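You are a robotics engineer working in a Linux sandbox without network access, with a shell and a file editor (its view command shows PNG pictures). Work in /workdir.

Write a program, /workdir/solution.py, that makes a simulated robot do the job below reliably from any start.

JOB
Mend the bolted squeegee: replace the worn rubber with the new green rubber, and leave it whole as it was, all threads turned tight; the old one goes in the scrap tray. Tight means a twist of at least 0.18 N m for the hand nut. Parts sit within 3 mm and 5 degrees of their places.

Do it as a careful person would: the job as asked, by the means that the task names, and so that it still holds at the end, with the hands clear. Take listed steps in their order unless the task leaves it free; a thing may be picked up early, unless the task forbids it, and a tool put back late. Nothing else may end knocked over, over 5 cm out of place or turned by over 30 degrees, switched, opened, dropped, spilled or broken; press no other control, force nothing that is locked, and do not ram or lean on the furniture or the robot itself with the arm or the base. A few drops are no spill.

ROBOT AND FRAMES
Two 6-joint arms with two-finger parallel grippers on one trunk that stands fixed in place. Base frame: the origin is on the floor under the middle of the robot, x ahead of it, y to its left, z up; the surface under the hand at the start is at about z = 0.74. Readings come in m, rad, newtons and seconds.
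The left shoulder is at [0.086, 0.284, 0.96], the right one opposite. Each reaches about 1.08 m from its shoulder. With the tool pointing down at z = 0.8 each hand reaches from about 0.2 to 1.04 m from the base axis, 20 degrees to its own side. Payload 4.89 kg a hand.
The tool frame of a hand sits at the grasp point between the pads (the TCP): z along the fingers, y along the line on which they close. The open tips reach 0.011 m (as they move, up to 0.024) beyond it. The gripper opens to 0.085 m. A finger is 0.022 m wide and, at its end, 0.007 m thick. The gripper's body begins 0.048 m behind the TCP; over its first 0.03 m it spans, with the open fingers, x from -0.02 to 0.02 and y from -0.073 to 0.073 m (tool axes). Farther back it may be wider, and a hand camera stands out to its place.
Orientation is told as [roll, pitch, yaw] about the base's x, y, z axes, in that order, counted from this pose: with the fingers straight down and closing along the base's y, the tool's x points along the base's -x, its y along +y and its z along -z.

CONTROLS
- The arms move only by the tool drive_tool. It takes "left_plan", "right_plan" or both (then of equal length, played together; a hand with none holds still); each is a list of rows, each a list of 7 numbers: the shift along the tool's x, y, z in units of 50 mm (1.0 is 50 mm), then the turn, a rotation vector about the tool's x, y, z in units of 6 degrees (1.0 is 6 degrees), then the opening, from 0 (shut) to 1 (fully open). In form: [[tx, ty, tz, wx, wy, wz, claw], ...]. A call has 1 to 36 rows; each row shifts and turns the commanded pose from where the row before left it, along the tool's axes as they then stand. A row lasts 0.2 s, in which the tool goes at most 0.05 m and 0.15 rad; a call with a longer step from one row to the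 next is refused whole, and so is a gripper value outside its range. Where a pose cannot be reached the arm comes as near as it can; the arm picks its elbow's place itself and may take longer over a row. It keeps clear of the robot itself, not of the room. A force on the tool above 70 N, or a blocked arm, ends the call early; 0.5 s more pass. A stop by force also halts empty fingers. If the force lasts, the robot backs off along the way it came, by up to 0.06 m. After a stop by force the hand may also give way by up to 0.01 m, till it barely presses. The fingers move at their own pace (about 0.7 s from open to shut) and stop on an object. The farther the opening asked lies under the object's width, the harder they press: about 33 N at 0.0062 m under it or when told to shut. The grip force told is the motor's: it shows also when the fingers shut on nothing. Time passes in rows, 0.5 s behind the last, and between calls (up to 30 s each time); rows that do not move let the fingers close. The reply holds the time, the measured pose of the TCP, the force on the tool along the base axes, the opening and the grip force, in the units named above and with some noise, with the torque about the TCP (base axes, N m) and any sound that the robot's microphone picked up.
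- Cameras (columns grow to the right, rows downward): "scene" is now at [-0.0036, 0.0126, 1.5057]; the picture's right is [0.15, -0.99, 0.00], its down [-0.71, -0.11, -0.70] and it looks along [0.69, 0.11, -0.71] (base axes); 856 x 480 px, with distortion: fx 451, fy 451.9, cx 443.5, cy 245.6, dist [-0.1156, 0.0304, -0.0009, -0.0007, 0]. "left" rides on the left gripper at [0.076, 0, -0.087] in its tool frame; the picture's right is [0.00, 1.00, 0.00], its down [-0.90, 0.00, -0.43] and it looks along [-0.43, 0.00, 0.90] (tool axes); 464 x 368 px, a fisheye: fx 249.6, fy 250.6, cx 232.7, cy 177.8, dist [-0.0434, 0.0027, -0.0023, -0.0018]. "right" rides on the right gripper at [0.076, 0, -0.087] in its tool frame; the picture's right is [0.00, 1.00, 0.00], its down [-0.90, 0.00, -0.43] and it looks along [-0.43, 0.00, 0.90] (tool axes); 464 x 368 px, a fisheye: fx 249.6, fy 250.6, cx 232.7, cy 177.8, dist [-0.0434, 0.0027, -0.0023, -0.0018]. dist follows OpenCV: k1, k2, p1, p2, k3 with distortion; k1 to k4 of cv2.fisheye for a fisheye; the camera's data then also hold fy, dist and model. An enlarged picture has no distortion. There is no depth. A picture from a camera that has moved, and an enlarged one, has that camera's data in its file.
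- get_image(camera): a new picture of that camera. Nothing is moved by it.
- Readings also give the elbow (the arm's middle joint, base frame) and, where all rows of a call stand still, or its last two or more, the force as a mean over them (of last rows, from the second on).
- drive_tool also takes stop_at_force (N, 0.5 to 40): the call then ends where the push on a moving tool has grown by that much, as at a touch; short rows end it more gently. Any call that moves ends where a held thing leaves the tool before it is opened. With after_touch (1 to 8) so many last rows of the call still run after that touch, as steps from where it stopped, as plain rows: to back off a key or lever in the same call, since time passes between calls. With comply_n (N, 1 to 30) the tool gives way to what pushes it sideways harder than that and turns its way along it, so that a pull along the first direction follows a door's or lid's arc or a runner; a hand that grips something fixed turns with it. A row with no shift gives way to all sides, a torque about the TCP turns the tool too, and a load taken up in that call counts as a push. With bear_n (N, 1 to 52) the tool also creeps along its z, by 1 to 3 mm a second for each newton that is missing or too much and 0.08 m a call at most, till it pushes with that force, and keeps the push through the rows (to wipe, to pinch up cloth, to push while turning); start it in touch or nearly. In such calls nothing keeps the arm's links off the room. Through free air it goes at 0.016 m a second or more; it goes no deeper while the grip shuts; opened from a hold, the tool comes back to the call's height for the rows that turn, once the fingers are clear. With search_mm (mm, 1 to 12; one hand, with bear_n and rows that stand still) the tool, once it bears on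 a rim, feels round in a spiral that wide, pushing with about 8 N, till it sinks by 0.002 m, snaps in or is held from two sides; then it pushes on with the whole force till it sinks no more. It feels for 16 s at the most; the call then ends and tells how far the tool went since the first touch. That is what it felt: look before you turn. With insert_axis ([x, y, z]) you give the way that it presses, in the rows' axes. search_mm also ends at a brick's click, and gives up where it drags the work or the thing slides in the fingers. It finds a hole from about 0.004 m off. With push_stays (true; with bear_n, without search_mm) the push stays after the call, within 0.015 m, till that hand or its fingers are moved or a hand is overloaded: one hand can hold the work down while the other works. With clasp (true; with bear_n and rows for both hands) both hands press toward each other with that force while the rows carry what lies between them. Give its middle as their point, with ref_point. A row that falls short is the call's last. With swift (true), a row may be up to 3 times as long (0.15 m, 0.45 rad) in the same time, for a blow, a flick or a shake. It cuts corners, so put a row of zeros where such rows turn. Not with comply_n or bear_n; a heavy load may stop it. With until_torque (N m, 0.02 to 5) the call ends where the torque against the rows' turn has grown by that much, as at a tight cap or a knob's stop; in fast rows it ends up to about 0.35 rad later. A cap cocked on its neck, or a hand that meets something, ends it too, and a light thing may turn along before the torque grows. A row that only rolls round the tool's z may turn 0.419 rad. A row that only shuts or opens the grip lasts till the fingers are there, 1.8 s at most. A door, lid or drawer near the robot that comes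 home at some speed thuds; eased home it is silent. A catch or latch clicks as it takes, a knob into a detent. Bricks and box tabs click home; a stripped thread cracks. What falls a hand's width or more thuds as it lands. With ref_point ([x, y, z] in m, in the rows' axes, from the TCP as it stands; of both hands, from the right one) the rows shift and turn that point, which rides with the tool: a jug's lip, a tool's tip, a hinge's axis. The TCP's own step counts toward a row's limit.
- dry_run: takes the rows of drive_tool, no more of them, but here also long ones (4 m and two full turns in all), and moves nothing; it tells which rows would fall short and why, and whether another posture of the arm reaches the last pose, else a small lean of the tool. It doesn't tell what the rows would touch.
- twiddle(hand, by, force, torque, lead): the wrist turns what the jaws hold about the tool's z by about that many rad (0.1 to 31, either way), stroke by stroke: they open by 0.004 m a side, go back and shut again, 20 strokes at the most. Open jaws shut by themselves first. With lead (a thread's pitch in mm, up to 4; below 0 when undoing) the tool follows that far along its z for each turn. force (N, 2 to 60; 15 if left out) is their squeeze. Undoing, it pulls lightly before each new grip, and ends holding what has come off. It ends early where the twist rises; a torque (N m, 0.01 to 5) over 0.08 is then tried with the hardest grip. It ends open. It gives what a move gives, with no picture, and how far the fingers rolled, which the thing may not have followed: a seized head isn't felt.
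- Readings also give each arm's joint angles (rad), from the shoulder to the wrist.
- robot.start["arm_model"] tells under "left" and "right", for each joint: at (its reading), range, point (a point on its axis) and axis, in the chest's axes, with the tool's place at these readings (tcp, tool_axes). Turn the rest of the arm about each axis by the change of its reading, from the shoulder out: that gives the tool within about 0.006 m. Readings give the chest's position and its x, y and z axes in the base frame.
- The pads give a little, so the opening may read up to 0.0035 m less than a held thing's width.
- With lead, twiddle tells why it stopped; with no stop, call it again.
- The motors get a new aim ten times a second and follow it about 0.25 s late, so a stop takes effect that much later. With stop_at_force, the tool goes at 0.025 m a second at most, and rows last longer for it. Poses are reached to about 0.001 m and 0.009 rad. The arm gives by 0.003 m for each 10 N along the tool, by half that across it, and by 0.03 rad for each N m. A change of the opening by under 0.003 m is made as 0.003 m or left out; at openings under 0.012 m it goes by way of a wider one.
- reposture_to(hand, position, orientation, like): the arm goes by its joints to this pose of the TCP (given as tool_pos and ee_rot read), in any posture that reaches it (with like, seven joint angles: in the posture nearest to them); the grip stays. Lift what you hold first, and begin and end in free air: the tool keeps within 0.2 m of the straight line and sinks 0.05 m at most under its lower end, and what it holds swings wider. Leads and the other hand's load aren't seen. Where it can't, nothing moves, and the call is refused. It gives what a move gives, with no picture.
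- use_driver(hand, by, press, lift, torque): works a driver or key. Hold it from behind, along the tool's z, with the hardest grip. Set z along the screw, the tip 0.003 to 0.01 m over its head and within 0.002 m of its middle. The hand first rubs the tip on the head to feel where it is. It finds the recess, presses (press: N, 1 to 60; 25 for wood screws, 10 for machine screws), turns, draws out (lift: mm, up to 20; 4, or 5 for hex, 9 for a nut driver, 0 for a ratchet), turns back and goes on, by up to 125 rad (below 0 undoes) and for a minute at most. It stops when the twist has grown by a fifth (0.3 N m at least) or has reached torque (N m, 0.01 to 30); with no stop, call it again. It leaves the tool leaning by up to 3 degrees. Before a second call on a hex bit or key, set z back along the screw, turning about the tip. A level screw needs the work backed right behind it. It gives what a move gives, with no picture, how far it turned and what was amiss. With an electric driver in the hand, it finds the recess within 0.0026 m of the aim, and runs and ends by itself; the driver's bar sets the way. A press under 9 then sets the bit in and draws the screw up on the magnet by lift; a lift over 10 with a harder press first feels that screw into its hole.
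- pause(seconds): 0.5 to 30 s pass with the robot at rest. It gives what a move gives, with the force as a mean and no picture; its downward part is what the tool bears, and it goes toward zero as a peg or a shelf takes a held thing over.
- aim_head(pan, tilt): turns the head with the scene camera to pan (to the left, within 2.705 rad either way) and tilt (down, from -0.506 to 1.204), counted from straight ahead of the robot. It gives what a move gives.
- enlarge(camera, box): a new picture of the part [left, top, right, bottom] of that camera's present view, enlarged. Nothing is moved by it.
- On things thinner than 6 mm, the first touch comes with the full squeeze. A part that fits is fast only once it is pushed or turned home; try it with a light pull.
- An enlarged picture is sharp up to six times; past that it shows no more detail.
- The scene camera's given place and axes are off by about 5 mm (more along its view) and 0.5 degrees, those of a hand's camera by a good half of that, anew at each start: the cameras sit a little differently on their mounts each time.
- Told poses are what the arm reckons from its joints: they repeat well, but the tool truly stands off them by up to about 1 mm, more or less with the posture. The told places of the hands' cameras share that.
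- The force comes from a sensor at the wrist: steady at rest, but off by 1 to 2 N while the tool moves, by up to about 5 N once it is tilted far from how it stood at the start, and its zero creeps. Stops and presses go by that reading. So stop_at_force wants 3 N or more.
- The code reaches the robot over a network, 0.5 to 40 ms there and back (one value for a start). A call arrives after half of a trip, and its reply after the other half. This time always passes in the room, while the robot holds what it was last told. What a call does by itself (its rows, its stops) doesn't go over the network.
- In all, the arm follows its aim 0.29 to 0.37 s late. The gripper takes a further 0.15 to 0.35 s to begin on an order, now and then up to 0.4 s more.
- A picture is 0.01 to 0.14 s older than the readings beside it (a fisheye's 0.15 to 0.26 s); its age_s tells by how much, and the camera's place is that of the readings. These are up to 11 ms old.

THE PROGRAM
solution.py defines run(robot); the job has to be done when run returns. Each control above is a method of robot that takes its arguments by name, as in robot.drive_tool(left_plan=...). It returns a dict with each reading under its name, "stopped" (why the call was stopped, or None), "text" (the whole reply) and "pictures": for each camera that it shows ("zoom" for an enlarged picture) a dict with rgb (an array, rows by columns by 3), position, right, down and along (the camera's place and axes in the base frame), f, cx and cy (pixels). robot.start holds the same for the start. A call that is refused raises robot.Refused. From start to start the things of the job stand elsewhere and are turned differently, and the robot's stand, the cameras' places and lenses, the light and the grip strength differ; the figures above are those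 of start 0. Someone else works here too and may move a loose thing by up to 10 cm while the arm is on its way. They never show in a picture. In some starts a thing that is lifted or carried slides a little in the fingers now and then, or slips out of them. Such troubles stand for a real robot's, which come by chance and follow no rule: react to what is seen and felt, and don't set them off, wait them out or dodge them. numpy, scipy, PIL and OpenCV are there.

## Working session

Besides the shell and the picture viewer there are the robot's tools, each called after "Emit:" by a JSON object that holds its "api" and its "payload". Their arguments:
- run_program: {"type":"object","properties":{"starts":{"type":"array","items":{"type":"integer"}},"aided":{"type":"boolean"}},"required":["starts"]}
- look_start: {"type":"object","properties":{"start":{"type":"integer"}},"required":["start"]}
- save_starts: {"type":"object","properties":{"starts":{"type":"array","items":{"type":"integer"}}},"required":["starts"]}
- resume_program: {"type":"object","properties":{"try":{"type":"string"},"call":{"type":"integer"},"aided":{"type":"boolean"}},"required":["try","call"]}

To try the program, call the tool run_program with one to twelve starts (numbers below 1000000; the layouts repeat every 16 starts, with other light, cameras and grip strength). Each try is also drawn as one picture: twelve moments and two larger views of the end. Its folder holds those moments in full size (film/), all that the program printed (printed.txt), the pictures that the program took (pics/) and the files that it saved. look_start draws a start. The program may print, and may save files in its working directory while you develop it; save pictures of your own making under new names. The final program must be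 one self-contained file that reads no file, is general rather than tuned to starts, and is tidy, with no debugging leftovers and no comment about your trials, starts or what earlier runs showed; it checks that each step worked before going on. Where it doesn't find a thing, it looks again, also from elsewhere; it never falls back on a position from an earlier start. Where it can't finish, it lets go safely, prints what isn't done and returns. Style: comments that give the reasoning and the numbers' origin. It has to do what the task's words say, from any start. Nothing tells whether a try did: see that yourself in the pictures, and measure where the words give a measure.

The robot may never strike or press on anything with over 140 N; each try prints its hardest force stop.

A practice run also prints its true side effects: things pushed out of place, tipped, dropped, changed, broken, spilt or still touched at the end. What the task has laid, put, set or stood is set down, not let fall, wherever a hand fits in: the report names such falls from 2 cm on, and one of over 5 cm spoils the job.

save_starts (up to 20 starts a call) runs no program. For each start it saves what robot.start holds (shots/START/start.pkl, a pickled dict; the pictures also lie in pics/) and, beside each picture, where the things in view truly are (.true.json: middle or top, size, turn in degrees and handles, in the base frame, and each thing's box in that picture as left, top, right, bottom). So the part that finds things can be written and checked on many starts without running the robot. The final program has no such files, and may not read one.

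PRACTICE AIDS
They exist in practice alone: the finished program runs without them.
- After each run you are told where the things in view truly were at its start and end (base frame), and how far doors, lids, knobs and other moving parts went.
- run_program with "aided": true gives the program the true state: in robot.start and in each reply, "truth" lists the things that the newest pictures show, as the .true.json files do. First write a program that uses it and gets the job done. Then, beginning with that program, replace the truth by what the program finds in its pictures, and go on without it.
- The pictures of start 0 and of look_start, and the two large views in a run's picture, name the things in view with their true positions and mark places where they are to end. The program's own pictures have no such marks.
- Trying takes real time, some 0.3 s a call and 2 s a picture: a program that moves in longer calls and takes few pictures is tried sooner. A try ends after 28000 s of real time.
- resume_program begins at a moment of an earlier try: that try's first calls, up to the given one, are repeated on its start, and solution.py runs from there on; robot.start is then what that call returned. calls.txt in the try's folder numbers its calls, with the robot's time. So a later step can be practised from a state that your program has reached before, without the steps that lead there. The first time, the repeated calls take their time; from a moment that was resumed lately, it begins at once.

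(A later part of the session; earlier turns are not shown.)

```bash
cd /workdir && cat src/c_vision.py
```

```text
# ---------------------------------------------------------------------------
# Seeing
# ---------------------------------------------------------------------------

def behind(box, eye, points, grow):
    """Which of the points the box, grown by so much, hides from the eye (slab test)."""
    rays = points - eye
    rays = np.where(np.abs(rays) < 1e-9, 1e-9, rays)
    low, high = (box[0] - grow - eye) / rays, (box[1] + grow - eye) / rays
    enter, leave = np.minimum(low, high).max(axis=1), np.maximum(low, high).min(axis=1)
    return (enter < leave) & (enter < 1) & (leave > 0)


def sample(image, pixels):
    pixels = pixels.astype(np.float32)
    return cv2.remap(image, pixels[..., 0], pixels[..., 1], cv2.INTER_LINEAR, borderMode=cv2.BORDER_REPLICATE)


class View:
    """One picture with its camera, and maps of how much each pixel looks like each colour."""

    def __init__(self, picture, mount_error=None):
        self.lens = picture
        self.told = pose_of(picture["position"], np.array([picture[k] for k in ("right", "down", "along")]).T)
        self.told[:3, :3] = turn(turn_of(self.told[:3, :3]))
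        self.pose = self.told if mount_error is None else self.told @ mount_error
        self.tool = None   # pose of the hand that carries the camera
        self.gripper = []  # (pose, box) of that hand's fingers and body
        self.screens = []  # the same of all that may stand in the way
        self.rgb = cv2.GaussianBlur(picture["rgb"].astype(np.float32), (0, 0), 0.6)

        # Log colour ratios, counted from those of the wooden top, do not change with light,
        # shadow or colour cast.  As (red/green, blue/green) they are about: handle (-0.5, 0.8),
        # new rubber (-1.0, -0.2), tray (0.9, 0.2), steel and nuts (-0.2, 0.3), old rubber (0.1, -0.1).
        log = np.log(self.rgb + 6)
        a, b, light = log[..., 0] - log[..., 1], log[..., 2] - log[..., 1], log[..., 1]
        wood = (a > 0) & (a < 0.3) & (b > -0.5) & (b < -0.18) & (light > 3.5)
        if wood.any():
            a, b, light = a - np.median(a[wood]), b - np.median(b[wood]), light - np.median(light[wood])
        blue, green, red = ramp(b, 0.38, 0.6), ramp(-a - 2 * b, 0.15, 0.55), ramp(a, 0.3, 0.7)
        cool = ramp(b - a, 0.12, 0.36) * (1 - green)
        self.maps = {"blue": blue, "green": green, "red": red, "cool": cool, "grey": cool * (1 - blue),
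                     "dark": cool * (1 - blue) * ramp(-light, 0.05, 0.4), "brown": ramp(a - b, 0.06, 0.17) * (1 - red),
                     "wood": 1 - ramp(np.hypot(a, b), 0.08, 0.16)}
        # A fisheye's picture is black outside its circle.
        lit = cv2.morphologyEx((picture["rgb"].max(axis=2) > 3).astype(np.uint8), cv2.MORPH_CLOSE, np.ones((5, 5)))
        self.lit = cv2.erode(lit, np.ones((7, 7)), borderValue=0) > 0

    def project(self, points, pose=None):
        local = carried(inv(self.pose if pose is None else pose), points)
        depth = np.maximum(local[..., 2], 1e-4)
        x, y = local[..., 0] / depth, local[..., 1] / depth
        lens, r2 = self.lens, np.minimum(x * x + y * y, 1e4) + 1e-12
        k = lens.get("dist")
        if lens.get("model") == "fisheye":
            t = np.arctan(np.sqrt(r2))
            scale = t * (1 + k[0] * t ** 2 + k[1] * t ** 4 + k[2] * t ** 6 + k[3] * t ** 8) / np.sqrt(r2)
            x, y = x * scale, y * scale
        elif k is not None:
            scale = 1 + k[0] * r2 + k[1] * r2 ** 2 + k[4] * r2 ** 3
            x, y = (x * scale + 2 * k[2] * x * y + k[3] * (r2 + 2 * x * x),
                    y * scale + k[2] * (r2 + 2 * y * y) + 2 * k[3] * x * y)
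        pixels = np.stack([lens["cx"] + lens["f"] * x, lens["cy"] + lens.get("fy", lens["f"]) * y], axis=-1)
        return np.clip(pixels, -1e4, 1e4)

    def shows(self, points):
        """Which of the points lie in the picture with nothing known in front of them."""
        column, row = np.round(self.project(points)).astype(int).T
        seen = self.lit[np.clip(row, 0, len(self.lit) - 1), np.clip(column, 0, self.lit.shape[1] - 1)]
        for pose, box in self.screens:
            into = inv(pose)
            seen &= ~behind(box, carried(into, self.pose[:3, 3]), carried(into, points), 1.5 * MM)
        return seen

    def plan(self, colour, centre, span, cell):
        """A colour map laid flat on the level through centre: (values, what is seen, places)."""
        steps = np.arange(-round(span / cell), round(span / cell) + 1) * cell
        places = np.stack([*np.meshgrid(steps, steps), np.zeros((len(steps),) * 2)], axis=-1) + centre
        seen = self.shows(places.reshape(-1, 3)).reshape(places.shape[:2]).astype(np.float32)
        return sample(self.maps[colour], self.project(places)) * seen, seen, places


def find(view, prism, near, span):
    """Rough places of a prism near a point of its underside's level: [(score, pose)], best first.

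    A box of its size is slid and turned over the flat colour map.  The score is the
    share of the box in that colour, less what spills over into a 10 mm rim round it."""
    size, middle = prism.box[1] - prism.box[0], prism.box.mean(axis=0)
    small = size[0] < 0.05
    cell = 1.5 * MM if small else 3 * MM
    height = middle[2] if small else prism.top - prism.rounding
    values, seen, places = view.plan(prism.colour, near + height * UP, span + size[0] / 2, cell)
    inner = [int(s / cell) // 2 * 2 + 1 for s in size[:2] * (0.8 if small else 1)]
    outer = [int((s + 0.02) / cell) // 2 * 2 + 1 for s in size[:2]]
    shape, centre = values.shape, (len(values) - 1) / 2
    best, best_yaw = np.full(shape, -1.0), np.zeros(shape)
    for degrees in ([0] if small else range(0, 180, 3)):
        spin = cv2.getRotationMatrix2D((centre, centre), degrees, 1)
        colour, known = cv2.warpAffine(values, spin, shape), cv2.warpAffine(seen, spin, shape)
        inside = cv2.blur(colour, inner)
        rim = (cv2.blur(colour, outer) * np.prod(outer) - inside * np.prod(inner)) / (np.prod(outer) - np.prod(inner))
        score = inside - 0.5 * (cv2.blur(known, inner) - inside) - rim
        score = cv2.warpAffine(score, spin, shape, flags=cv2.WARP_INVERSE_MAP | cv2.INTER_LINEAR)
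        best_yaw[score > best] = math.radians(degrees)
        best = np.maximum(best, score)
    best[norm(places[..., :2] - near[:2], axis=-1) > span] = -1
    found = []
    while len(found) < 5 and best.max() > 0.2:
        peak = np.unravel_index(best.argmax(), shape)
        found.append((best[peak], level(places[peak] - height * UP, best_yaw[peak]) @ pose_of(-middle * [1, 1, 0])))
        best[norm(places - places[peak], axis=-1) < size[0] * (0.8 if small else 0.25)] = -1
    return found


# points: in the part's frame; pixels, normals: in the picture, the normals outward;
# names: which edge each point is on; feet: whether at the foot of a wall; rim: whether on the colour's outline.
Edges = namedtuple("Edges", "points pixels normals names feet rim")


def edges(view, shape, pose):
    """The edges of a part that a view should show."""
    eye = carried(inv(pose), view.pose[:3, 3])
    found = []
    for index, prism in enumerate(shape):
        flat = np.column_stack([prism.points, np.zeros(len(prism.points))])
        normal = np.column_stack([prism.normals, np.zeros(len(flat))])
        tangent, r = np.cross(UP, normal), prism.rounding
        # A wall that faces the eye shows its foot, and its top edge unless that is rounded.
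        facing = (np.sum(normal * (eye - flat), axis=1) > 0) & (prism.top > prism.bottom)
        coloured = facing & (prism.colour in WALLS)
        for foot, keep, rim in ((False, ~facing | (r == 0), ~coloured), (True, facing, coloured)):
            core = flat - r * normal + (prism.bottom + r if foot else prism.top - r) * UP
            out = unit(np.cross(tangent, eye - core))
            found.append([a[keep] for a in (core + r * out, tangent, out, index * 8 + foot * 4 + prism.sides,
                                            np.full(len(flat), foot), rim & (index == 0))])
    points, along, outward, names, feet, rim = map(np.concatenate, zip(*found))
    seen = view.shows(carried(pose, points))
    for index, prism in enumerate(shape):
        if prism.box is not None:
            seen &= (names // 8 == index) | ~behind(prism.box, eye, points, -max(0.3 * MM, 0.3 * prism.rounding))
    pixels = view.project(carried(pose, points))
    normals = unit(view.project(carried(pose, points + 0.1 * MM * along)) - pixels)[:, ::-1] * [1, -1]
    normals *= np.sign(np.sum(normals * (view.project(carried(pose, points + 0.1 * MM * outward)) - pixels), axis=1))[:, None]
    return Edges(*(a[seen] for a in (points, pixels, normals, names, feet, rim)))


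def edge_offsets(view, shown, reach, colour=None):
    """How far along its normal each edge point is really seen (px), and how clearly (0 to 1).

    With a colour it is where that colour ends; without, the sharpest change of any kind."""
    if not len(shown.points):
        return np.zeros(0), np.zeros(0)
    half = 5 if colour else 1  # half-pixel steps on either side that are compared
    steps = np.arange(-round(2 * reach) - half, round(2 * reach) + half + 1) * 0.5
    pixels = shown.pixels[:, None] + steps[:, None] * shown.normals[:, None]
    if colour:
        line = np.where(shown.feet[:, None], sample(view.maps[WALLS.get(colour, colour)], pixels), sample(view.maps[colour], pixels))
    else:
        line = sample(view.rgb, pixels)
    count, offsets = len(steps) - 2 * half, steps[half + 1:-half - 1]
    change = sum(line[:, i:i + count] - line[:, 2 * half - i:2 * half - i + count] for i in range(half)) / half
    # Grain is 2 to 4 grey levels a pixel, so a change of 20 levels is a sure edge.
    change = change / 0.6 * shown.rim[:, None] if colour else norm(change, axis=-1) / 20
    before, here, after = change[:, :-2], change[:, 1:-1], change[:, 2:]
    peaks = np.where((here >= before) & (here > after), here, 0)
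    pick = np.arange(len(pixels)), (peaks * np.exp(-0.5 * (offsets / (0.8 * reach)) ** 2)).argmax(axis=1)
    between = 0.25 * (before - after)[pick] / np.minimum((before - 2 * here + after)[pick], -1e-6)
    return offsets[pick[1]] + np.clip(between, -0.25, 0.25), ramp(peaks[pick], 0.25, 1)


def agreement(views, shape, pose):
    """How much of a part's outline the pictures show where it should be (the worse of its ends and
    its long sides; none if its top has the wrong colour), and whether both were in view."""
    prism, found, total, inside = shape[0], np.zeros(2), np.zeros(2), []
    top = np.column_stack([prism.points - 0.3 * prism.normals * np.ptp(prism.box[:, 1]), np.full(len(prism.points), prism.top)])
    for view in views:
        shown = edges(view, shape, pose)
        (wide, coloured), (close, sharp) = edge_offsets(view, shown, 3.0, prism.colour), edge_offsets(view, shown, 2.0)
        hits = ((coloured > 0.3) & (np.abs(wide) < 1.5)) | ((sharp > 0.3) & (np.abs(close) < 1))
        kinds = shown.names[shown.rim] // 2 % 2
        found += np.bincount(kinds, hits[shown.rim], 2)
        total += np.bincount(kinds, minlength=2)
        points = carried(pose, top)
        inside.extend(sample(view.maps[prism.colour], view.project(points)[None])[0][view.shows(points)])
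    if total.max() < 10 or len(inside) < 5 or np.mean(inside) < 0.3:
        return 0.0, False
    return min((found / np.maximum(total, 1))[total >= 6]), total.min() >= 6


# share, whole: see agreement(); mount: the correction of the camera's pose.
Fit = namedtuple("Fit", "pose share whole mount")


def fit(views, shape, guess, freedom, reach, mount_freedom=np.zeros(6)):
    """Move a part from a guess, by about its freedom at most, till its edges lie on the pictures'.

    The colour's outline, which cannot be mistaken, is matched first, from reach pixels
    away.  Then all edges are matched to the brightness, which is sharper."""
    scale = np.concatenate([freedom, mount_freedom])
    free, state, cameras = np.flatnonzero(scale), np.zeros(12), [view.pose for view in views]
    colour = shape[0].colour
    for distance, by in ((reach, colour), (0.6 * reach, colour), (max(4.0, 0.3 * reach), colour), (2.5, None), (2.0, None)):
        matches, weights = [], []
        for view in views:
            shown = edges(view, shape, nudged(guess, state[:6]))
            offsets, clear = edge_offsets(view, shown, max(distance, 3.0) if by else distance, by)
            matches.append((shown.points, shown.pixels + offsets[:, None] * shown.normals, shown.normals))
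            # Points on one edge share their errors: a whole edge is worth about 8 of them.
            weights.extend(clear * np.minimum(1, 8 / np.bincount(shown.names, minlength=1)[shown.names]))

        def misses(trial):
            pose = nudged(guess, trial[:6])
            return np.concatenate([np.sum((view.project(carried(pose, points), nudged(camera, trial[6:])) - seen) * normals, axis=1)
                                   for view, camera, (points, seen, normals) in zip(views, cameras, matches)])

        miss, step = misses(state), np.zeros(len(free))
        slopes = np.column_stack([(misses(state + 1e-3 * scale[i] * np.eye(12)[i]) - miss) / 1e-3 for i in free])
        # Least squares with Cauchy weights of shrinking width; a good point is off by about half a pixel.
        for width in np.geomspace(distance, max(0.5, distance / 8), 6):
            weight = np.array(weights) / (1 + ((miss + slopes @ step) / width) ** 2) / 0.5 ** 2
            step = -np.linalg.solve(slopes.T @ (slopes * weight[:, None]) + np.eye(len(free)),
                                    slopes.T @ (weight * miss) + state[free] / scale[free])
        state[free] += step * scale[free]
        for view, camera in zip(views, cameras):
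            view.pose = nudged(camera, state[6:])
    pose = nudged(guess, state[:6])
    result = Fit(pose, *agreement(views, shape, pose), nudged(np.eye(4), state[6:]))
    for view, camera in zip(views, cameras):
        view.pose = camera
    return result


def likeliest(views, shape, poses):
    """The pose at which the most of a part's edges lie on edges of the pictures."""
    def score(pose):
        marks = [edge_offsets(view, edges(view, shape, pose), 2.0) for view in views]
        return sum(np.sum(clear * np.exp(-offsets ** 2) - 0.3) for offsets, clear in marks)
    return max(poses, key=score)
```

```bash
cd /workdir && cat src/d_hand.py src/z_debug.py
```

```text
# ---------------------------------------------------------------------------
# Moving
# ---------------------------------------------------------------------------

DOWN = np.diag([-1.0, 1.0, -1.0])  # the tool's axes at zero roll, pitch and yaw
OPEN = 0.085
WRIST_RANGE = 2.9                  # the last joint stops at 3.05 rad either way


def corners(box):
    return np.array([[x, y, z] for x in box[:, 0] for y in box[:, 1] for z in box[:, 2]])


def apart(first, second, box):
    """How far a box's corners lie apart in two poses, at most."""
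    return norm(carried(first, corners(box)) - carried(second, corners(box)), axis=1).max()


class Hand:
    """One arm.  It keeps the commanded pose itself, since rows count from there."""

    def __init__(self, robot, side):
        self.robot, self.side, self.sign = robot, side, 1 if side == "left" else -1
        self.read(robot.start)
        self.aim, self.opening = self.pose, min(self.gap, OPEN)
        self.mount = inv(self.pose) @ View(robot.start["pictures"][side]).told
        self.mount_error = None
        self.load = None   # the part in the fingers
        self.grasp = None  # its pose in the tool frame

    def read(self, reply):
        side = self.side
        self.pose = pose_of(reply[side + "_tool_pos"], Rotation.from_euler("xyz", reply[side + "_ee_rot"]).as_matrix() @ DOWN)
        self.gap = reply[side + "_finger_gap"]
        self.force = np.array(reply.get(side + "_mean force", reply[side + "_force"]))
        self.reply = reply

    # The arm model gives: first axis at (0.06, +-0.42), shoulder at z 0.96, upper arm and
    # forearm 0.817 together, wrist offsets 0.127 sideways and 0.1 outward, 0.242 on to the TCP.

    def arm_plane(self, pose):
        """The heading of the arm's plane, and how far its two long links have to stretch."""
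        wrist = carried(pose, [0, 0, -0.242]) - [0.06, 0.42 * self.sign, 0.96]
        heading = math.atan2(wrist[1], wrist[0]) + self.sign * math.asin(0.127 / max(norm(wrist[:2]), 0.127))
        outward = np.array([math.cos(heading), math.sin(heading), 0])
        wrist -= 0.1 * unit(np.cross(pose[:3, 2], np.cross(UP, outward)))
        return heading, math.hypot(wrist @ outward, wrist[2])

    def wrist(self, pose):
        """The angle of the last joint at a pose, counted like a yaw."""
        return wrap(yaw_of(pose) + math.pi - self.arm_plane(pose)[0])

    def with_wrist(self, pose, angle):
        return nudged(pose, [0, 0, 0, 0, 0, self.wrist(pose) - angle])

    def reaches(self, pose):
        return self.arm_plane(pose)[1] < 0.809  # the elbow keeps a little bend

    def leaned(self, pose, headroom=0.01, axis=None):
        """The pose, leaned outward about the TCP just enough to be reached, and so much higher too."""
        heading = self.arm_plane(pose)[0]
        sideways = np.array([math.sin(heading), -math.cos(heading), 0])
        axis = sideways if axis is None else axis * np.sign(axis @ sideways)
        for lean in np.arange(0, 0.7, 0.01):
            tried = pose_of(pose[:3, 3], turn(lean * axis) @ pose[:3, :3])
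            if self.reaches(shifted(tried, headroom * UP)):
                return tried
        raise GiveUp(f"the {self.side} hand cannot reach {np.round(pose[:3, 3], 2)}")

    def drive(self, steps, **stops):
        """Run (pose, opening) steps, one a row.  Tells whether they were stopped early."""
        stopped = False
        for first in range(0, len(steps), 36):
            rows = []
            for pose, self.opening in steps[first:first + 36]:
                step = inv(self.aim) @ pose
                rows.append([*map(float, step[:3, 3] / 0.05), *map(float, turn_of(step[:3, :3]) / math.radians(6)),
                             float(self.opening / OPEN)])
                self.aim = pose
            reply = self.robot.drive_tool(**{self.side + "_plan": rows}, **stops)
            self.read(reply)
            stopped = bool(reply["stopped"])
            if stopped:
                self.aim = self.pose
                break
        # The pads give by up to 3.5 mm; any less between them, and the part is gone.
        if self.load and self.gap < self.load.size[1] - 6 * MM:
            raise Lost(f"the {self.load.name} slipped out of the fingers")
        return stopped

    def line(self, start, end, pace, opening=None):
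        """Steps along a straight line, pace metres a row, turning the way the wrist has room for."""
        opening = self.opening if opening is None else opening
        spin = self.wrist(end) - self.wrist(start) + wrap(self.arm_plane(end)[0] - self.arm_plane(start)[0])
        rest = turn_of((turn(spin * UP) @ start[:3, :3]).T @ end[:3, :3])
        shift = end[:3, 3] - start[:3, 3]
        count = math.ceil(max(norm(shift) / pace, (abs(spin) + norm(rest)) / 0.13, 1))
        return [(pose_of(start[:3, 3] + t * shift, turn(t * spin * UP) @ start[:3, :3] @ turn(t * rest)), opening)
                for t in np.arange(1, count + 1) / count]

    def move(self, target, pace, opening=None, rest=0, **stops):
        """Go straight to a pose; rows of rest let the arm settle, and average the force."""
        steps = self.line(self.aim, target, pace, opening)
        return self.drive(steps + steps[-1:] * rest, **stops)

    def roll(self, angle, pace, opening, lead=0.0, start=None):
        """Steps that turn the tool clockwise about its axis and sink it by lead each turn."""
        count = math.ceil(max(abs(angle) / pace, 1))
        start = self.aim if start is None else start
        return [(nudged(start, [0, 0, lead * a / (2 * math.pi), 0, 0, a]), opening)
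                for a in angle * np.arange(1, count + 1) / count]

    def grip(self, opening):
        self.drive([(self.aim, opening)])

    def overhang(self, pose):
        """How far the fingers, or what they hold, hang below the TCP at a pose."""
        lowest = min(carried(pose, corners(box))[:, 2].min() for box in gripper_boxes(0.04))
        if self.load:
            lowest = min(lowest, carried(pose @ self.grasp, corners(self.load.box))[:, 2].min())
        return pose[2, 3] - lowest

    def travel(self, target, clear, opening=None):
        """Up till everything is over the level clear, across, and straight down to the target.

        The arm lands within a millimetre of its aim, but alike each time that it comes the
        same way: so even the smallest correction goes up and comes down again."""
        pace = 0.02 if self.load else 0.04
        height = max(clear + max(self.overhang(self.aim), self.overhang(target)), target[2, 3] + 6 * MM)
        stopped = False
        if self.aim[2, 3] < height - 8 * MM:
            stopped = self.move(self.leaned(at_height(self.aim, height), 0), pace / 2)
        above = self.leaned(at_height(target, height), 0)
        stopped = stopped or self.move(above, pace, opening)
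        stopped = stopped or self.move(target, max(3 * MM, (height - target[2, 3]) / 4), rest=2)
        if stopped:
            raise GiveUp(f"the {self.side} arm was stopped on its way: {self.reply['stopped']}")
        if norm(self.pose[:3, 3] - target[:3, 3]) > 2.5 * MM:
            self.aim = self.pose
            self.move(target, 0.01, rest=2)

    def look(self):
        """A picture from the hand's camera, with the tool's pose as the picture tells it."""
        view = View(self.robot.get_image(camera=self.side)["pictures"][self.side], self.mount_error)
        view.tool = view.told @ inv(self.mount)
        view.screens = view.gripper = [(view.tool, box) for box in gripper_boxes(self.gap)]
        return view


np.set_printoptions(precision=2, suppress=True, linewidth=200)
_n = [0]
def DEBUG(job, views, part, found, held=None, was=None):
    _n[0] += 1
    P = found.pose
    txt = f"  fit{_n[0]} {part.name} n{len(views)} share {found.share:.2f} {'' if found.whole else 'NOEND'} {P[:3,3]*1000} yaw {math.degrees(yaw_of(P)):.2f} tilt {math.degrees(tilt_of(P)):.1f}"
    if held is not None:
        D = inv(was) @ held
        txt += f" held {held[:3,3]*1000} change {D[:3,3]*1000} {np.degrees(turn_of(D[:3,:3]))}"
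    print(txt)
    ims = []
    for v in views[-2:]:
        im = cv2.resize(np.ascontiguousarray(v.lens['rgb'][:, :, ::-1]), None, fx=2, fy=2, interpolation=cv2.INTER_CUBIC)
        px = edges(v, part.shape, P).pixels
        for q in px: cv2.circle(im, (int(round((q[0] + .5) * 32 - 8)), int(round((q[1] + .5) * 32 - 8))), 16, (0, 255, 255), -1, cv2.LINE_AA, 4)
        ims.append(im)
    cv2.imwrite(f"fit{_n[0]:03d}.jpg", np.hstack(ims))
```

```bash
cd /workdir && cat src/e_job.py
```

```text
# ---------------------------------------------------------------------------
# The job
# ---------------------------------------------------------------------------

PITCH = 1 * MM       # of the M6 studs
NUT_OPENING = 0.036  # 5 mm of room on either side of a nut

# How far a fit may move a part: along its x, y, z, and about them.
LYING = np.array([0.01, 0.01, 0, 0, 0, 0.1])
LOOSE = np.array([0.02, 0.02, 0.02, 0.25, 0.25, 0.2])
HELD_STRIP = np.array([0.005, 0.001, 0.004, 0.01, 0.08, 0.02])
HELD_NUT = np.array([0.003, 0.003, 0.0003, 0, 0, 0.1])
MOUNT = np.array([0.004] * 3 + [0.008] * 3)


class Part:
    def __init__(self, name, shape, seat=(0, 0, 0)):
        self.name, self.shape, self.box = name, shape, shape[0].box
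        self.size = self.box[1] - self.box[0]
        self.seat = pose_of(np.multiply(seat, MM))  # its place on the squeegee
        self.pose = None
        self.is_nut = shape is NUT


class Job:
    def __init__(self, robot):
        self.robot = robot
        self.left, self.right = Hand(robot, "left"), Hand(robot, "right")
        self.table = 0.74  # as the task gives it, until it is felt
        self.squeegee, self.tray = Part("squeegee", HANDLE), Part("scrap tray", TRAY)
        self.worn, self.green = Part("worn rubber", WORN, (0, -11, 7)), Part("green rubber", GREEN, (0, -11, 7))
        self.bar = Part("clamp bar", BAR, (0, 0, 15))
        self.nuts = [Part(f"hand nut {n + 1}", NUT, (x, 0, 25)) for n, x in enumerate(STUDS)]
        self.parts = [self.squeegee, self.tray, self.worn, self.green, self.bar, *self.nuts]
        self.stack = [self.worn, self.bar, *self.nuts]  # what sits on the studs
        self.bare = self.places = None                  # map of the bare table

    @property
    def clear(self):
        """A level 5 mm over the highest thing that is passed: a nut on its stud."""
        return self.table + 46 * MM

    def note(self, part, pose):
        part.pose = pose
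        if part is self.squeegee:
            for rider in self.stack:
                rider.pose = pose @ rider.seat

    # -- finding things -----------------------------------------------------

    def park(self, hand):
        """Out to the side, where the hand hides nothing from the head camera."""
        hand.travel(pose_of([0.52, 0.52 * hand.sign, self.table + 0.25], DOWN), self.clear)

    def candidates(self, view, part, near, span):
        """Rough poses of a part in a view, best first."""
        view.screens = view.gripper
        poses = [pose for _, pose in find(view, part.shape[0], near, span)]
        if part.is_nut:
            others = [nut.pose[:2, 3] for nut in self.nuts if nut is not part]
            poses = [pose for pose in poses if min(norm(others - pose[:2, 3], axis=1)) > 0.015]
        if part is self.squeegee:
            # The blue grip looks the same from both sides; the plate lies where the wood is covered.
            plate = np.array([[x, y, 7] for x in range(-100, 101, 10) for y in (-10, 0, 10, 20)]) * MM
            about_grip = level(2 * part.box.mean(axis=0) * [1, 1, 0], math.pi)
            poses = [min((pose, pose @ about_grip),
                         key=lambda p: sample(view.maps["wood"], view.project(carried(p, plate))[None]).mean())
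                     for pose in poses]
        elif part.pose is not None:
            poses = [min((pose, pose @ level([0, 0, 0], math.pi)), key=lambda p: -p[:3, 0] @ part.pose[:3, 0]) for pose in poses]
        return poses

    def survey(self, parts):
        """Find parts with the head camera, turning the head for those that it does not see."""
        pan, tilt = self.robot.start["head pan, tilt"]
        missing, middle = list(parts), np.array([0.75, 0.1, self.table])
        for aside in (0, 0.35, -0.35):
            if aside or self.bare is not None:
                self.robot.aim_head(pan=pan + aside, tilt=tilt)
            view = View(self.robot.get_image(camera="scene")["pictures"]["scene"])
            if self.bare is None:
                wood, _, self.places = view.plan("wood", middle, 0.6, 0.01)
                self.bare = cv2.medianBlur((wood > 0.5).astype(np.uint8), 3)
            for part in list(missing):
                poses = self.candidates(view, part, middle, 0.65)
                if poses:
                    self.note(part, poses[0])
                    missing.remove(part)
            if not missing:
                return
        raise GiveUp("cannot find the " + " or the ".join(part.name for part in missing))

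    def measure(self, views, part, guess, freedom, reach=14.0, mount_freedom=np.zeros(6)):
        """Fit a part to views, leaving out what the other parts hide."""
        known = part.pose
        if part is self.squeegee:
            self.note(part, guess)
        for view in views:
            view.screens = view.gripper + [(other.pose, other.box) for other in self.parts
                                           if other is not part and other is not self.tray and other.pose is not None]
        self.note(part, known)
        found = fit(views, part.shape, guess, freedom, reach, mount_freedom)
        if part.is_nut:  # its lobes repeat every 72 degrees
            guess = likeliest(views, part.shape, [found.pose @ level([0, 0, 0], a) for a in np.radians(range(-36, 36, 8))])
            found = fit(views, part.shape, guess, freedom, 5.0)
        DEBUG(self, views, part, found)
        return found

    def recognise(self, hand, views, part, freedom, reach=14.0):
        """Measure a part where it is thought to be, or else wherever the last view shows it."""
        def guesses():
            yield part.pose
            yield from self.candidates(views[-1], part, part.pose[:3, 3], 0.16)[:3]
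        for guess in guesses():
            found = self.measure(views, part, guess, freedom, reach, MOUNT * (hand.mount_error is None))
            if found.share > 0.6 and found.whole:
                self.note(part, found.pose)
                return True
        return False

    def search(self, hand, part, attempt):
        """A part is not where it was: look from higher up, from the other side, and with the head."""
        print(f"Looking for the {part.name}.")
        if attempt >= 2:
            if not hand.load:
                self.park(hand)
            return self.survey([part])
        above = pose_of([*part.pose[:2, 3], self.table + (0.1 if hand.load else 0.18)], DOWN)
        hand.travel(hand.leaned(hand.with_wrist(above, -1.2 * attempt)), self.clear)
        poses = self.candidates(hand.look(), part, np.array([*part.pose[:2, 3], self.table]), 0.25)
        if poses:
            self.note(part, poses[0])

    def sight(self, hand, part, vantage, opening=None):
        """Measure a part that lies level, from the tool pose vantage(), until it is where it was thought."""
        misses = 0
        for _ in range(8):
            before = part.pose
            hand.travel(vantage(), self.clear, opening)
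            view = hand.look()
            if hand.load:
                hand.load.pose = view.tool @ hand.grasp
            if not self.recognise(hand, [view], part, LYING):
                self.search(hand, part, misses)
                misses += 1
            elif norm(before[:3, 3] - part.pose[:3, 3]) < 0.01 and (part.is_nut or apart(before, part.pose, part.box) < 0.015):
                return view
        raise GiveUp(f"cannot make out the {part.name}")

    def over(self, hand, pose, height, spin=0.0, then=None):
        """The tool pose at a height over a part, closing across it: of the two ways round, the
        one that leaves the wrist more room, there and where the part is to go then."""
        grips = [pose_of([0, 0, height], turn((spin + half) * UP) @ DOWN) for half in (0, math.pi)]
        places = [pose] if then is None else [pose, then]
        return pose @ min(grips, key=lambda grip: max(abs(hand.wrist(place @ grip)) for place in places)
                          + 0.2 * abs(hand.wrist(pose @ grip) - hand.wrist(hand.aim)))

    def inspect(self, hand, part, then=None):
        """Measure a loose strip's whole pose, however it lies, from across it and from along it."""
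        for attempt in range(6):
            flat = level(part.pose[:3, 3], yaw_of(part.pose))
            views = []
            for height, spin in ((0.1, math.pi / 2), (0.075, 0)):
                hand.travel(hand.leaned(self.over(hand, flat, height, spin, None if spin else then)), self.clear, OPEN)
                views.append(hand.look())
            if not self.recognise(hand, views, part, LOOSE, 30.0):
                self.search(hand, part, attempt)
                continue
            pose = likeliest(views, part.shape, [part.pose, part.pose @ level([0, 0, 0], math.pi)])
            if part is self.green:  # its holes tell which way round it lies
                part.pose = pose
            if tilt_of(part.pose) < 0.04:
                part.pose = level(part.pose[:3, 3], yaw_of(part.pose))
            if apart(flat, level([*part.pose[:2, 3], flat[2, 3]], yaw_of(part.pose)), part.box) < 0.04:
                return
        raise GiveUp(f"cannot make out the {part.name}")

    def feel_table(self):
        """Touch the bare table with shut fingers: all heights count from there."""
        hand = self.left
        spot = self.free_spot(self.nuts[0], self.squeegee.pose[:3, 3], [hand])
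        hand.travel(pose_of(spot[:3, 3] + 0.055 * UP, DOWN), self.clear, 0.0)
        if not hand.move(at_height(hand.aim, self.table - 0.005), 1.7 * MM, stop_at_force=3):
            raise GiveUp("cannot feel the table")
        self.table = hand.pose[2, 3] - finger_reach(0)
        print("table", self.table, hand.force)
        for part in (self.squeegee, self.tray):
            self.note(part, at_height(part.pose, self.table))

    def calibrate(self, hand, part):
        """Learn how the camera really sits on the hand (it is told to about 3 mm only).

        Seen with the wrist turned four ways, a part that lies still agrees with itself
        only for the right mounting."""
        for attempt in range(3):
            self.sight(hand, part, lambda: hand.leaned(self.over(hand, part.pose, 0.12)), OPEN)
            middle, views, mounts = carried(part.pose, part.box.mean(axis=0) * [0, 0.5, 0]), [], []
            first = (hand.wrist(hand.aim) + 0.9 * math.pi) % (math.pi / 2) - 0.9 * math.pi
            for quarter in range(4):
                for height, aside in ((0.105, 0.02), (0.075, -0.02))[::1 if quarter % 2 else -1]:
                    tool = hand.with_wrist(pose_of(middle + height * UP, DOWN), min(first + quarter * math.pi / 2, WRIST_RANGE))
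                    hand.move(hand.leaned(nudged(tool, [0, aside, 0, 0, 0, 0])), 0.03, rest=3)
                    views.append(hand.look())
                    mounts.append(inv(hand.pose) @ views[-1].told)
            found = self.measure(views, part, part.pose, LYING, 20.0, MOUNT)
            if found.share > 0.7:
                hand.mount_error = found.mount if hand.mount_error is None else hand.mount_error @ found.mount
                hand.mount = pose_of(np.mean(mounts, axis=0)[:3, 3], Rotation.from_matrix(np.array(mounts)[:, :3, :3]).mean().as_matrix())
                print("mount", hand.mount[:3, 3] * 1000, hand.mount_error[:3, 3] * 1000, np.degrees(turn_of(hand.mount_error[:3, :3])))
                return self.note(part, found.pose)
        raise GiveUp(f"the {hand.side} camera's pictures do not agree")

    def free_spot(self, part, near, hands):
        """The bare place nearest to a point where a part can lie, lengthwise along y, with room for the fingers."""
        free = self.bare.copy()
        for other in self.parts:
            if other is not part and other.pose is not None:
                grow = [0.03, 0.055, 0] if other is self.green and other not in self.stack else [0.012, 0.012, 0]
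                for prism in other.shape:
                    if prism.box is not None:
                        outline = carried(other.pose, corners(prism.box + np.outer([-1, 1], grow)))
                        cells = np.round((outline - self.places[0, 0])[:, :2] / 0.01).astype(np.int32)
                        cv2.fillConvexPoly(free, cv2.convexHull(cells), 0)
        room = [int((part.size[0] + 0.06) / 0.02) * 2 + 1, int((part.size[1] + 0.08) / 0.02) * 2 + 1]
        spots = self.places[cv2.erode(free, np.ones(room), borderValue=0) > 0]
        for spot in spots[np.argsort(norm(spots - near, axis=1))]:
            if spot[0] < self.squeegee.pose[0, 3] + 0.03 and all(hand.reaches(pose_of(spot + [0.03, 0, 0.15], DOWN)) for hand in hands):
                return level([*spot[:2], self.table], -math.pi / 2)
        raise GiveUp(f"no room on the table for the {part.name}")

    # -- taking and setting down ----------------------------------------------

    def tcp_height(self, part):
        """The TCP's height over a part's underside when the tips hold it just clear of what it lies on."""
        return finger_reach(part.size[1]) + (3.5 if part.is_nut else 1.5) * MM

    def over_stud(self, nut, height):
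        """The tool over a stud, turned so that the camera has the blue grip in full view beneath it."""
        hand = self.left
        tool = self.squeegee.pose @ nut.seat @ pose_of([0, 0, height], turn(-math.pi / 2 * UP) @ DOWN)
        return hand.with_wrist(tool, np.clip(hand.wrist(tool), -WRIST_RANGE, WRIST_RANGE))

    def pick(self, hand, part, then=None):
        """Measure a part where it lies, take it by its sides and lift it clear."""
        height, opening = self.tcp_height(part), part.size[1] + 0.012
        if part in self.stack:
            self.sight(hand, self.squeegee, lambda: hand.leaned(self.over(hand, part.pose, 0.075)), opening)
        elif part.is_nut:
            self.sight(hand, part, lambda: hand.leaned(hand.with_wrist(pose_of(part.pose[:3, 3] + 0.06 * UP, DOWN), 0)), 0.06)
        else:
            self.inspect(hand, part, then)
        if part.is_nut:
            tool = hand.with_wrist(pose_of(part.pose[:3, 3] + height * UP, DOWN), hand.wrist(hand.aim))
        else:
            tool = self.over(hand, part.pose, height, then=then)
        tool = hand.leaned(tool, 0.04)
        start = nudged(tool, [0, 0, -0.035, 0, 0, 0])
        if norm(start[:2, 3] - hand.aim[:2, 3]) > 0.01 or abs(hand.wrist(start) - hand.wrist(hand.aim)) > 0.2:
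            hand.travel(start, self.clear, opening)
        else:
            hand.move(start, 0.01, opening)
        hand.move(tool, 4 * MM, stop_at_force=5)
        if norm(hand.pose[:3, 3] - tool[:3, 3]) > 4 * MM:
            raise Lost(f"the fingers met something beside the {part.name}")
        hand.grip(0.0)
        if abs(hand.gap - part.size[1] + 1 * MM) > 4 * MM:
            raise Lost(f"the fingers did not close on the {part.name}")
        self.hold(hand, part)
        # Slowly and straight up, so that it comes off the studs without catching.
        hand.move(shifted(hand.aim, (self.clear + hand.overhang(hand.aim) - hand.aim[2, 3]) * UP), 3 * MM, rest=2)
< truncated lines 271-278 >
.../ middle[0, 0]) * UP) @ middle[:3, :3]
        hand.load, hand.grasp = part, middle @ pose_of(-part.size / 2 * UP)
        if part in self.stack:
            self.stack.remove(part)

    def check_grasp(self, hand, view):
        """Measure how the held part sits in the fingers now.  Tells whether that was clear."""
        part = hand.load
        part.pose = view.tool @ hand.grasp
        view.screens = view.gripper
        if part.is_nut:
            found = fit([view], part.shape, part.pose, HELD_NUT, 6.0)
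            guesses = [found.pose @ level([0, 0, 0], a) for a in np.radians(range(-36, 36, 8))]
        else:
            # The ends of a held strip are out of the picture; its holes tell how far along it is held.
            found = fit([view], part.shape, part.pose, HELD_STRIP, 10.0)
            guesses = [found.pose @ pose_of([x * MM, 0, 0]) for x in np.arange(-12, 12.1, 0.75)]
        found = fit([view], part.shape, likeliest([view], part.shape, guesses), HELD_NUT if part.is_nut else HELD_STRIP, 4.0)
        DEBUG(self, [view], part, found, held=inv(view.tool) @ found.pose, was=hand.grasp)
        if found.share > 0.5:
            part.pose, hand.grasp = found.pose, inv(view.tool) @ found.pose
        return found.share > 0.5

    def let_go(self, hand):
        """Open round the part, and draw the fingers straight back from it."""
        part, hand.load = hand.load, None
        if part:
            part.pose = hand.pose @ hand.grasp
        hand.grip(min(OPEN, (part.size[1] if part else hand.gap) + 0.01))
        hand.move(nudged(hand.aim, [0, 0, -0.03, 0, 0, 0]), 6 * MM)

    def set_down(self, hand, floor):
        """Lower the held part until it touches, and let go if that is at the level expected."""
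        drop = hand.aim[2, 3] - hand.overhang(hand.aim) - floor
        if drop > 0.015 and hand.move(shifted(hand.aim, (0.012 - drop) * UP), 5 * MM, stop_at_force=3):
            return False
        hand.move(at_height(hand.aim, floor + hand.overhang(hand.aim) - 8 * MM), 1.5 * MM, stop_at_force=3)
        self.let_go(hand)
        return True

    def put_aside(self, hand, near=None, hands=None):
        """Lay the held part on the bare table."""
        part = hand.load
        for _ in range(3):
            spot = self.free_spot(part, (hand.pose[:3, 3] if near is None else near) * [1, 1, 0] + self.table * UP, hands or [hand])
            if part.is_nut:
                spot = level(spot[:3, 3], yaw_of(hand.aim @ hand.grasp))
            else:
                spot = min((spot, spot @ level([0, 0, 0], math.pi)), key=lambda p: abs(hand.wrist(p @ inv(hand.grasp)) - hand.wrist(hand.aim)))
            hand.travel(at_height(spot, self.clear - 6 * MM) @ inv(hand.grasp), self.clear)
            if self.set_down(hand, self.table):
                part.pose = level([*part.pose[:2, 3], self.table], yaw_of(part.pose))
                return
            self.bare[norm(self.places - spot[:3, 3], axis=-1) < 0.06] = 0
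        raise GiveUp(f"no room on the table for the {part.name}")

    def bring(self, hand, part, put, then=None):
        """Take a part and put it somewhere; if it is lost on the way, find it and begin again."""
        for _ in range(7):
            try:
                if hand.load is not part:
                    self.pick(hand, part, then)
                return put()
            except Lost as trouble:
                print(f"Once more: {trouble}.")
                if hand.load:
                    part.pose = level([*(hand.pose @ hand.grasp)[:2, 3], self.table], yaw_of(hand.pose @ hand.grasp))
                    hand.load = None
                elif hand.gap > 6 * MM:
                    hand.grip(min(OPEN, hand.gap + 0.01))
                hand.move(shifted(hand.aim, 0.03 * UP), 0.01)
        raise GiveUp(f"cannot keep hold of the {part.name}")

    # -- onto the studs -------------------------------------------------------

    def line_up(self, part, aside):
        """Bring the held part over its studs, until part and squeegee agree in one picture."""
        hand, trim = self.left, np.eye(4)
        holes = np.array([[0, 0, 0]] if part.is_nut else [[x * MM, 0, 0] for x in STUDS])

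        def wanted():
            place = self.squeegee.pose @ at_height(part.seat, STUD_TOP + 0.012) @ pose_of(aside)
            if part.is_nut:
                place = level(place[:3, 3], yaw_of(self.over_stud(part, 0) @ hand.grasp))
            return place

        for _ in range(7):
            view = self.sight(hand, self.squeegee, lambda: trim @ wanted() @ inv(hand.grasp))
            if not self.check_grasp(hand, view) or tilt_of(hand.grasp) > 0.15:
                self.put_aside(hand)
                raise Lost(f"the {part.name} has shifted in the fingers")
            miss = carried(part.pose, holes) - carried(wanted(), holes)
            print("  miss", np.round(miss @ self.squeegee.pose[:3, :3] * 1000, 2).tolist())
            # The holes are 1.2 mm wider than the studs: 0.6 mm all round, half of it left for seeing.
            if norm(miss[:, :2], axis=1).max() < 0.3 * MM:
                break
            trim = hand.aim @ inv(view.tool)

    def lower_onto_studs(self, part, depth):
        """Lower the held part till its underside is so far under the studs' tops; feel round if it sits on them."""
        hand = self.left
        for attempt in range(9):
            aside = 0.9 * MM * (attempt > 1) * np.array([math.cos(attempt * 2.4), math.sin(attempt * 2.4), 0])
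            self.line_up(part, aside)
            on_top = hand.pose[2, 3] - (part.pose[2, 3] - self.table - STUD_TOP)
            hand.move(at_height(hand.aim, on_top - depth), 1.6 * MM, stop_at_force=4)
            print("  sunk", (on_top - hand.pose[2, 3]) * 1000, hand.force, hand.reply["stopped"])
            if on_top - hand.pose[2, 3] > 3.5 * MM:
                return on_top
            hand.move(at_height(hand.aim, on_top + 0.012), 3 * MM)
        self.put_aside(hand)
        raise Lost(f"the {part.name} does not go onto the studs")

    def fit_strip(self, part):
        """Put the held rubber or bar onto the studs, and see that it lies flat in its place."""
        hand = self.left
        on_top = self.lower_onto_studs(part, 6 * MM)
        hand.move(at_height(hand.aim, on_top - STUD_TOP + part.seat[2, 3] - 4 * MM), 2 * MM, stop_at_force=5)
        print("  seated", (on_top - hand.pose[2, 3]) * 1000, hand.force, hand.reply["stopped"])
        self.let_go(hand)
        view = self.sight(hand, self.squeegee, lambda: self.over(hand, self.squeegee.pose @ part.seat, 0.075))
        seat = self.squeegee.pose @ part.seat
        found = self.measure([view], part, seat, LOOSE / 4)
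        print("  off seat", apart(found.pose, seat, part.box) * 1000)
        if found.share < 0.5 or apart(found.pose, seat, part.box) > 4 * MM:
            raise Lost(f"the {part.name} does not lie in its place")
        self.stack.append(part)
        part.pose = seat

    # -- the nuts -------------------------------------------------------------

    def regrip(self, nut, raised, wrist):
        """Open, turn the wrist back, centre on the stud anew and shut.  Gives the force with open fingers."""
        hand = self.left
        hand.load = None
        back = hand.roll(hand.wrist(hand.aim) - wrist, 0.41, NUT_OPENING)
        hand.drive([(hand.aim, NUT_OPENING)] + back + back[-1:] * 3)
        idle = hand.force
        view = hand.look()
        found = self.measure([view], self.squeegee, self.squeegee.pose, LYING)
        if found.share > 0.6:
            self.note(self.squeegee, found.pose)
        miss = carried(self.squeegee.pose @ nut.seat, (raised + self.tcp_height(nut)) * UP) - view.tool[:3, 3]
        print("  regrip", np.round(miss * 1000, 1), round(math.degrees(yaw_of(self.squeegee.pose)), 1), idle)
        steps = [(shifted(hand.aim, miss), NUT_OPENING)] if norm(miss) > 1.2 * MM else []
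        hand.drive(steps + [(steps[0][0] if steps else hand.aim, 0.0)] * 2)
        if abs(hand.gap - nut.size[1] + 1.5 * MM) > 4 * MM:
            raise Lost(f"the fingers did not close on {nut.name}")
        return idle

    def pressed_turn(self, angle, pace, press, **stops):
        """Turn the held nut while pushing the squeegee onto the table, so that it does not turn along."""
        hand = self.left
        down = nudged(hand.aim, [0, 0, press, 0, 0, 0])
        hand.drive([(down, 0.0)] * 2)
        before = hand.wrist(hand.pose)
        stopped = hand.drive(hand.roll(angle, pace, 0.0, PITCH), **stops)
        print("  turn", round(before - hand.wrist(hand.pose), 2), hand.force, hand.reply["left_torque"], (hand.reply["stopped"] or "")[:70])
        return stopped, before - hand.wrist(hand.pose)

    def unscrew(self, nut):
        """Turn a nut off its stud; ends holding it."""
        hand = self.left
        self.sight(hand, self.squeegee, lambda: self.over_stud(nut, 0.055), 0.045)
        tool = hand.with_wrist(self.over_stud(nut, self.tcp_height(nut)), hand.wrist(hand.aim))
        hand.move(shifted(tool, 0.022 * UP), 0.01, NUT_OPENING)
        if hand.move(tool, 4 * MM, stop_at_force=5):
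            raise Lost(f"the fingers met something beside {nut.name}")
        turns = 0.0
        while turns < 14:
            idle = self.regrip(nut, min(turns, 6) * PITCH, -WRIST_RANGE)
            if turns == 0:
                turns -= self.pressed_turn(-1.2, 0.15, 4.5 * MM)[1] / (2 * math.pi)
                hand.drive([(nudged(hand.aim, [0, 0, -4.5 * MM, 0, 0, 0]), 0.0)])
            angle = WRIST_RANGE - hand.wrist(hand.aim)
            hand.drive(hand.roll(-angle, 0.41, 0.0, PITCH))
            turns += angle / (2 * math.pi)
            # The stud stands 11 mm into the nut, so it cannot be off in under 5 turns.  A nut that
            # still holds lifts the squeegee with it: about 5 N, against 0.1 N for the nut alone.
            if turns > 5.6:
                rest = hand.aim
                hand.move(shifted(rest, 3 * MM * UP), 3 * MM, rest=4)
                print("  pull", turns, hand.force - idle)
                if idle[2] - hand.force[2] < 2:
                    nut.pose = at_height(nut.pose, hand.pose[2, 3] - self.tcp_height(nut))
                    self.hold(hand, nut)
                    return
                hand.move(rest, 3 * MM)
        raise GiveUp(f"{nut.name} does not come off")

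    def take_off_nut(self, nut):
        hand = self.left
        self.unscrew(nut)

        def put():
            if hand.aim[2, 3] < self.clear + hand.overhang(hand.aim):
                hand.move(at_height(hand.aim, self.clear + hand.overhang(hand.aim)), 2.5 * MM)
            self.put_aside(hand)
        self.bring(hand, nut, put)

    def screw_on(self, nut):
        """Set the held nut on its stud, run it down and tighten it."""
        hand = self.left
        self.lower_onto_studs(nut, 8 * MM)
        hand.load = None
        self.stack.append(nut)
        turns, seated = 0.0, False
        while not seated:
            if turns > 9:
                raise GiveUp(f"{nut.name} does not take the thread")
            self.regrip(nut, max(0.0, 6 - turns) * PITCH, WRIST_RANGE)
            seated, angle = self.pressed_turn(2 * WRIST_RANGE, 0.3 if turns < 5 else 0.17, 3.5 * MM, until_torque=0.12)
            turns += angle / (2 * math.pi)
        print("  turns", turns)
        self.regrip(nut, 0.0, WRIST_RANGE)
        tight, angle = self.pressed_turn(1.05, 0.03, 5.5 * MM, until_torque=0.3)
        down = nudged(hand.aim, [0, 0, 5 * MM, 0, 0, 0])
        steps = hand.roll(0.1, 0.05, 0.0, start=down)
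        hand.drive([(down, 0.0)] * 2 + steps + steps[-1:] * 2)
        print("  last", hand.force, hand.reply["left_torque"])
        hand.drive([(nudged(hand.aim, [0, 0, -4 * MM, 0, 0, 0]), NUT_OPENING)])
        self.let_go(hand)
        if not tight:
            raise GiveUp(f"{nut.name} does not get tight")

    # -- the tray -------------------------------------------------------------

    def into_tray(self):
        """Lay the worn rubber, held by the right hand, in the middle of the tray."""
        hand, tray = self.right, self.tray

        def above(along):
            place = at_height(tray.pose, self.clear - 4 * MM)
            tool = min((place @ level([0, 0, 0], half) @ inv(hand.grasp) for half in (0, math.pi)),
                       key=lambda p: abs(hand.wrist(p) - hand.wrist(hand.aim)))
            tool = hand.leaned(nudged(tool, [along, 0, 0, 0, 0, 0]), 0.025, tray.pose[:3, 0])
            return at_height(tool, self.clear - 4 * MM + hand.overhang(tool))

        # From 50 mm along the tray its end is in the picture.
        self.sight(hand, tray, lambda: above(0.05))
        hand.travel(above(0), self.clear)
        if not self.set_down(hand, self.table + 4 * MM):
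            raise GiveUp("the worn rubber does not go into the tray")

    # -- all of it ------------------------------------------------------------

    def get_ready(self):
        for hand in (self.right, self.left):
            self.park(hand)
        self.survey([self.squeegee, self.green, self.tray])
        self.feel_table()
        self.calibrate(self.left, self.squeegee)

    def scrap_worn_rubber(self):
        left, right, worn = self.left, self.right, self.worn
        between = np.array([self.squeegee.pose[0, 3] - 0.1, self.squeegee.pose[1, 3] - 0.2, 0])
        self.bring(left, worn, lambda: self.put_aside(left, between, [left, right]))
        self.park(left)
        self.calibrate(right, worn)
        self.bring(right, worn, self.into_tray)
        self.park(right)

    def steps(self):
        left, bar, green = self.left, self.bar, self.green
        return [("look round", self.get_ready),
                *[(f"take off {nut.name}", lambda nut=nut: self.take_off_nut(nut)) for nut in self.nuts],
                ("take off the clamp bar", lambda: self.bring(left, bar, lambda: self.put_aside(left, left.pose[:3, 3] + [-0.1, 0.2, 0]))),
                ("put the worn rubber in the scrap tray", self.scrap_worn_rubber),
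                ("put on the green rubber", lambda: self.bring(left, green, lambda: self.fit_strip(green), self.squeegee.pose)),
                ("put on the clamp bar", lambda: self.bring(left, bar, lambda: self.fit_strip(bar), self.squeegee.pose)),
                *[(f"put on and tighten {nut.name}", lambda nut=nut: self.bring(left, nut, lambda: self.screw_on(nut))) for nut in self.nuts],
                ("take the hands away", lambda: self.park(left))]


def run(robot):
    job = Job(robot)
    steps = job.steps()
    for number, (name, step) in enumerate(steps):
        print(f"== {name}", job.left.reply["clock"])
        try:
            step()
        except (GiveUp, Lost, robot.Refused) as trouble:
            print(f"Stopped: {trouble}.")
            print("Not done: " + "; ".join(name for name, _ in steps[number:]) + ".")
            return
    print("The squeegee is mended.")
```

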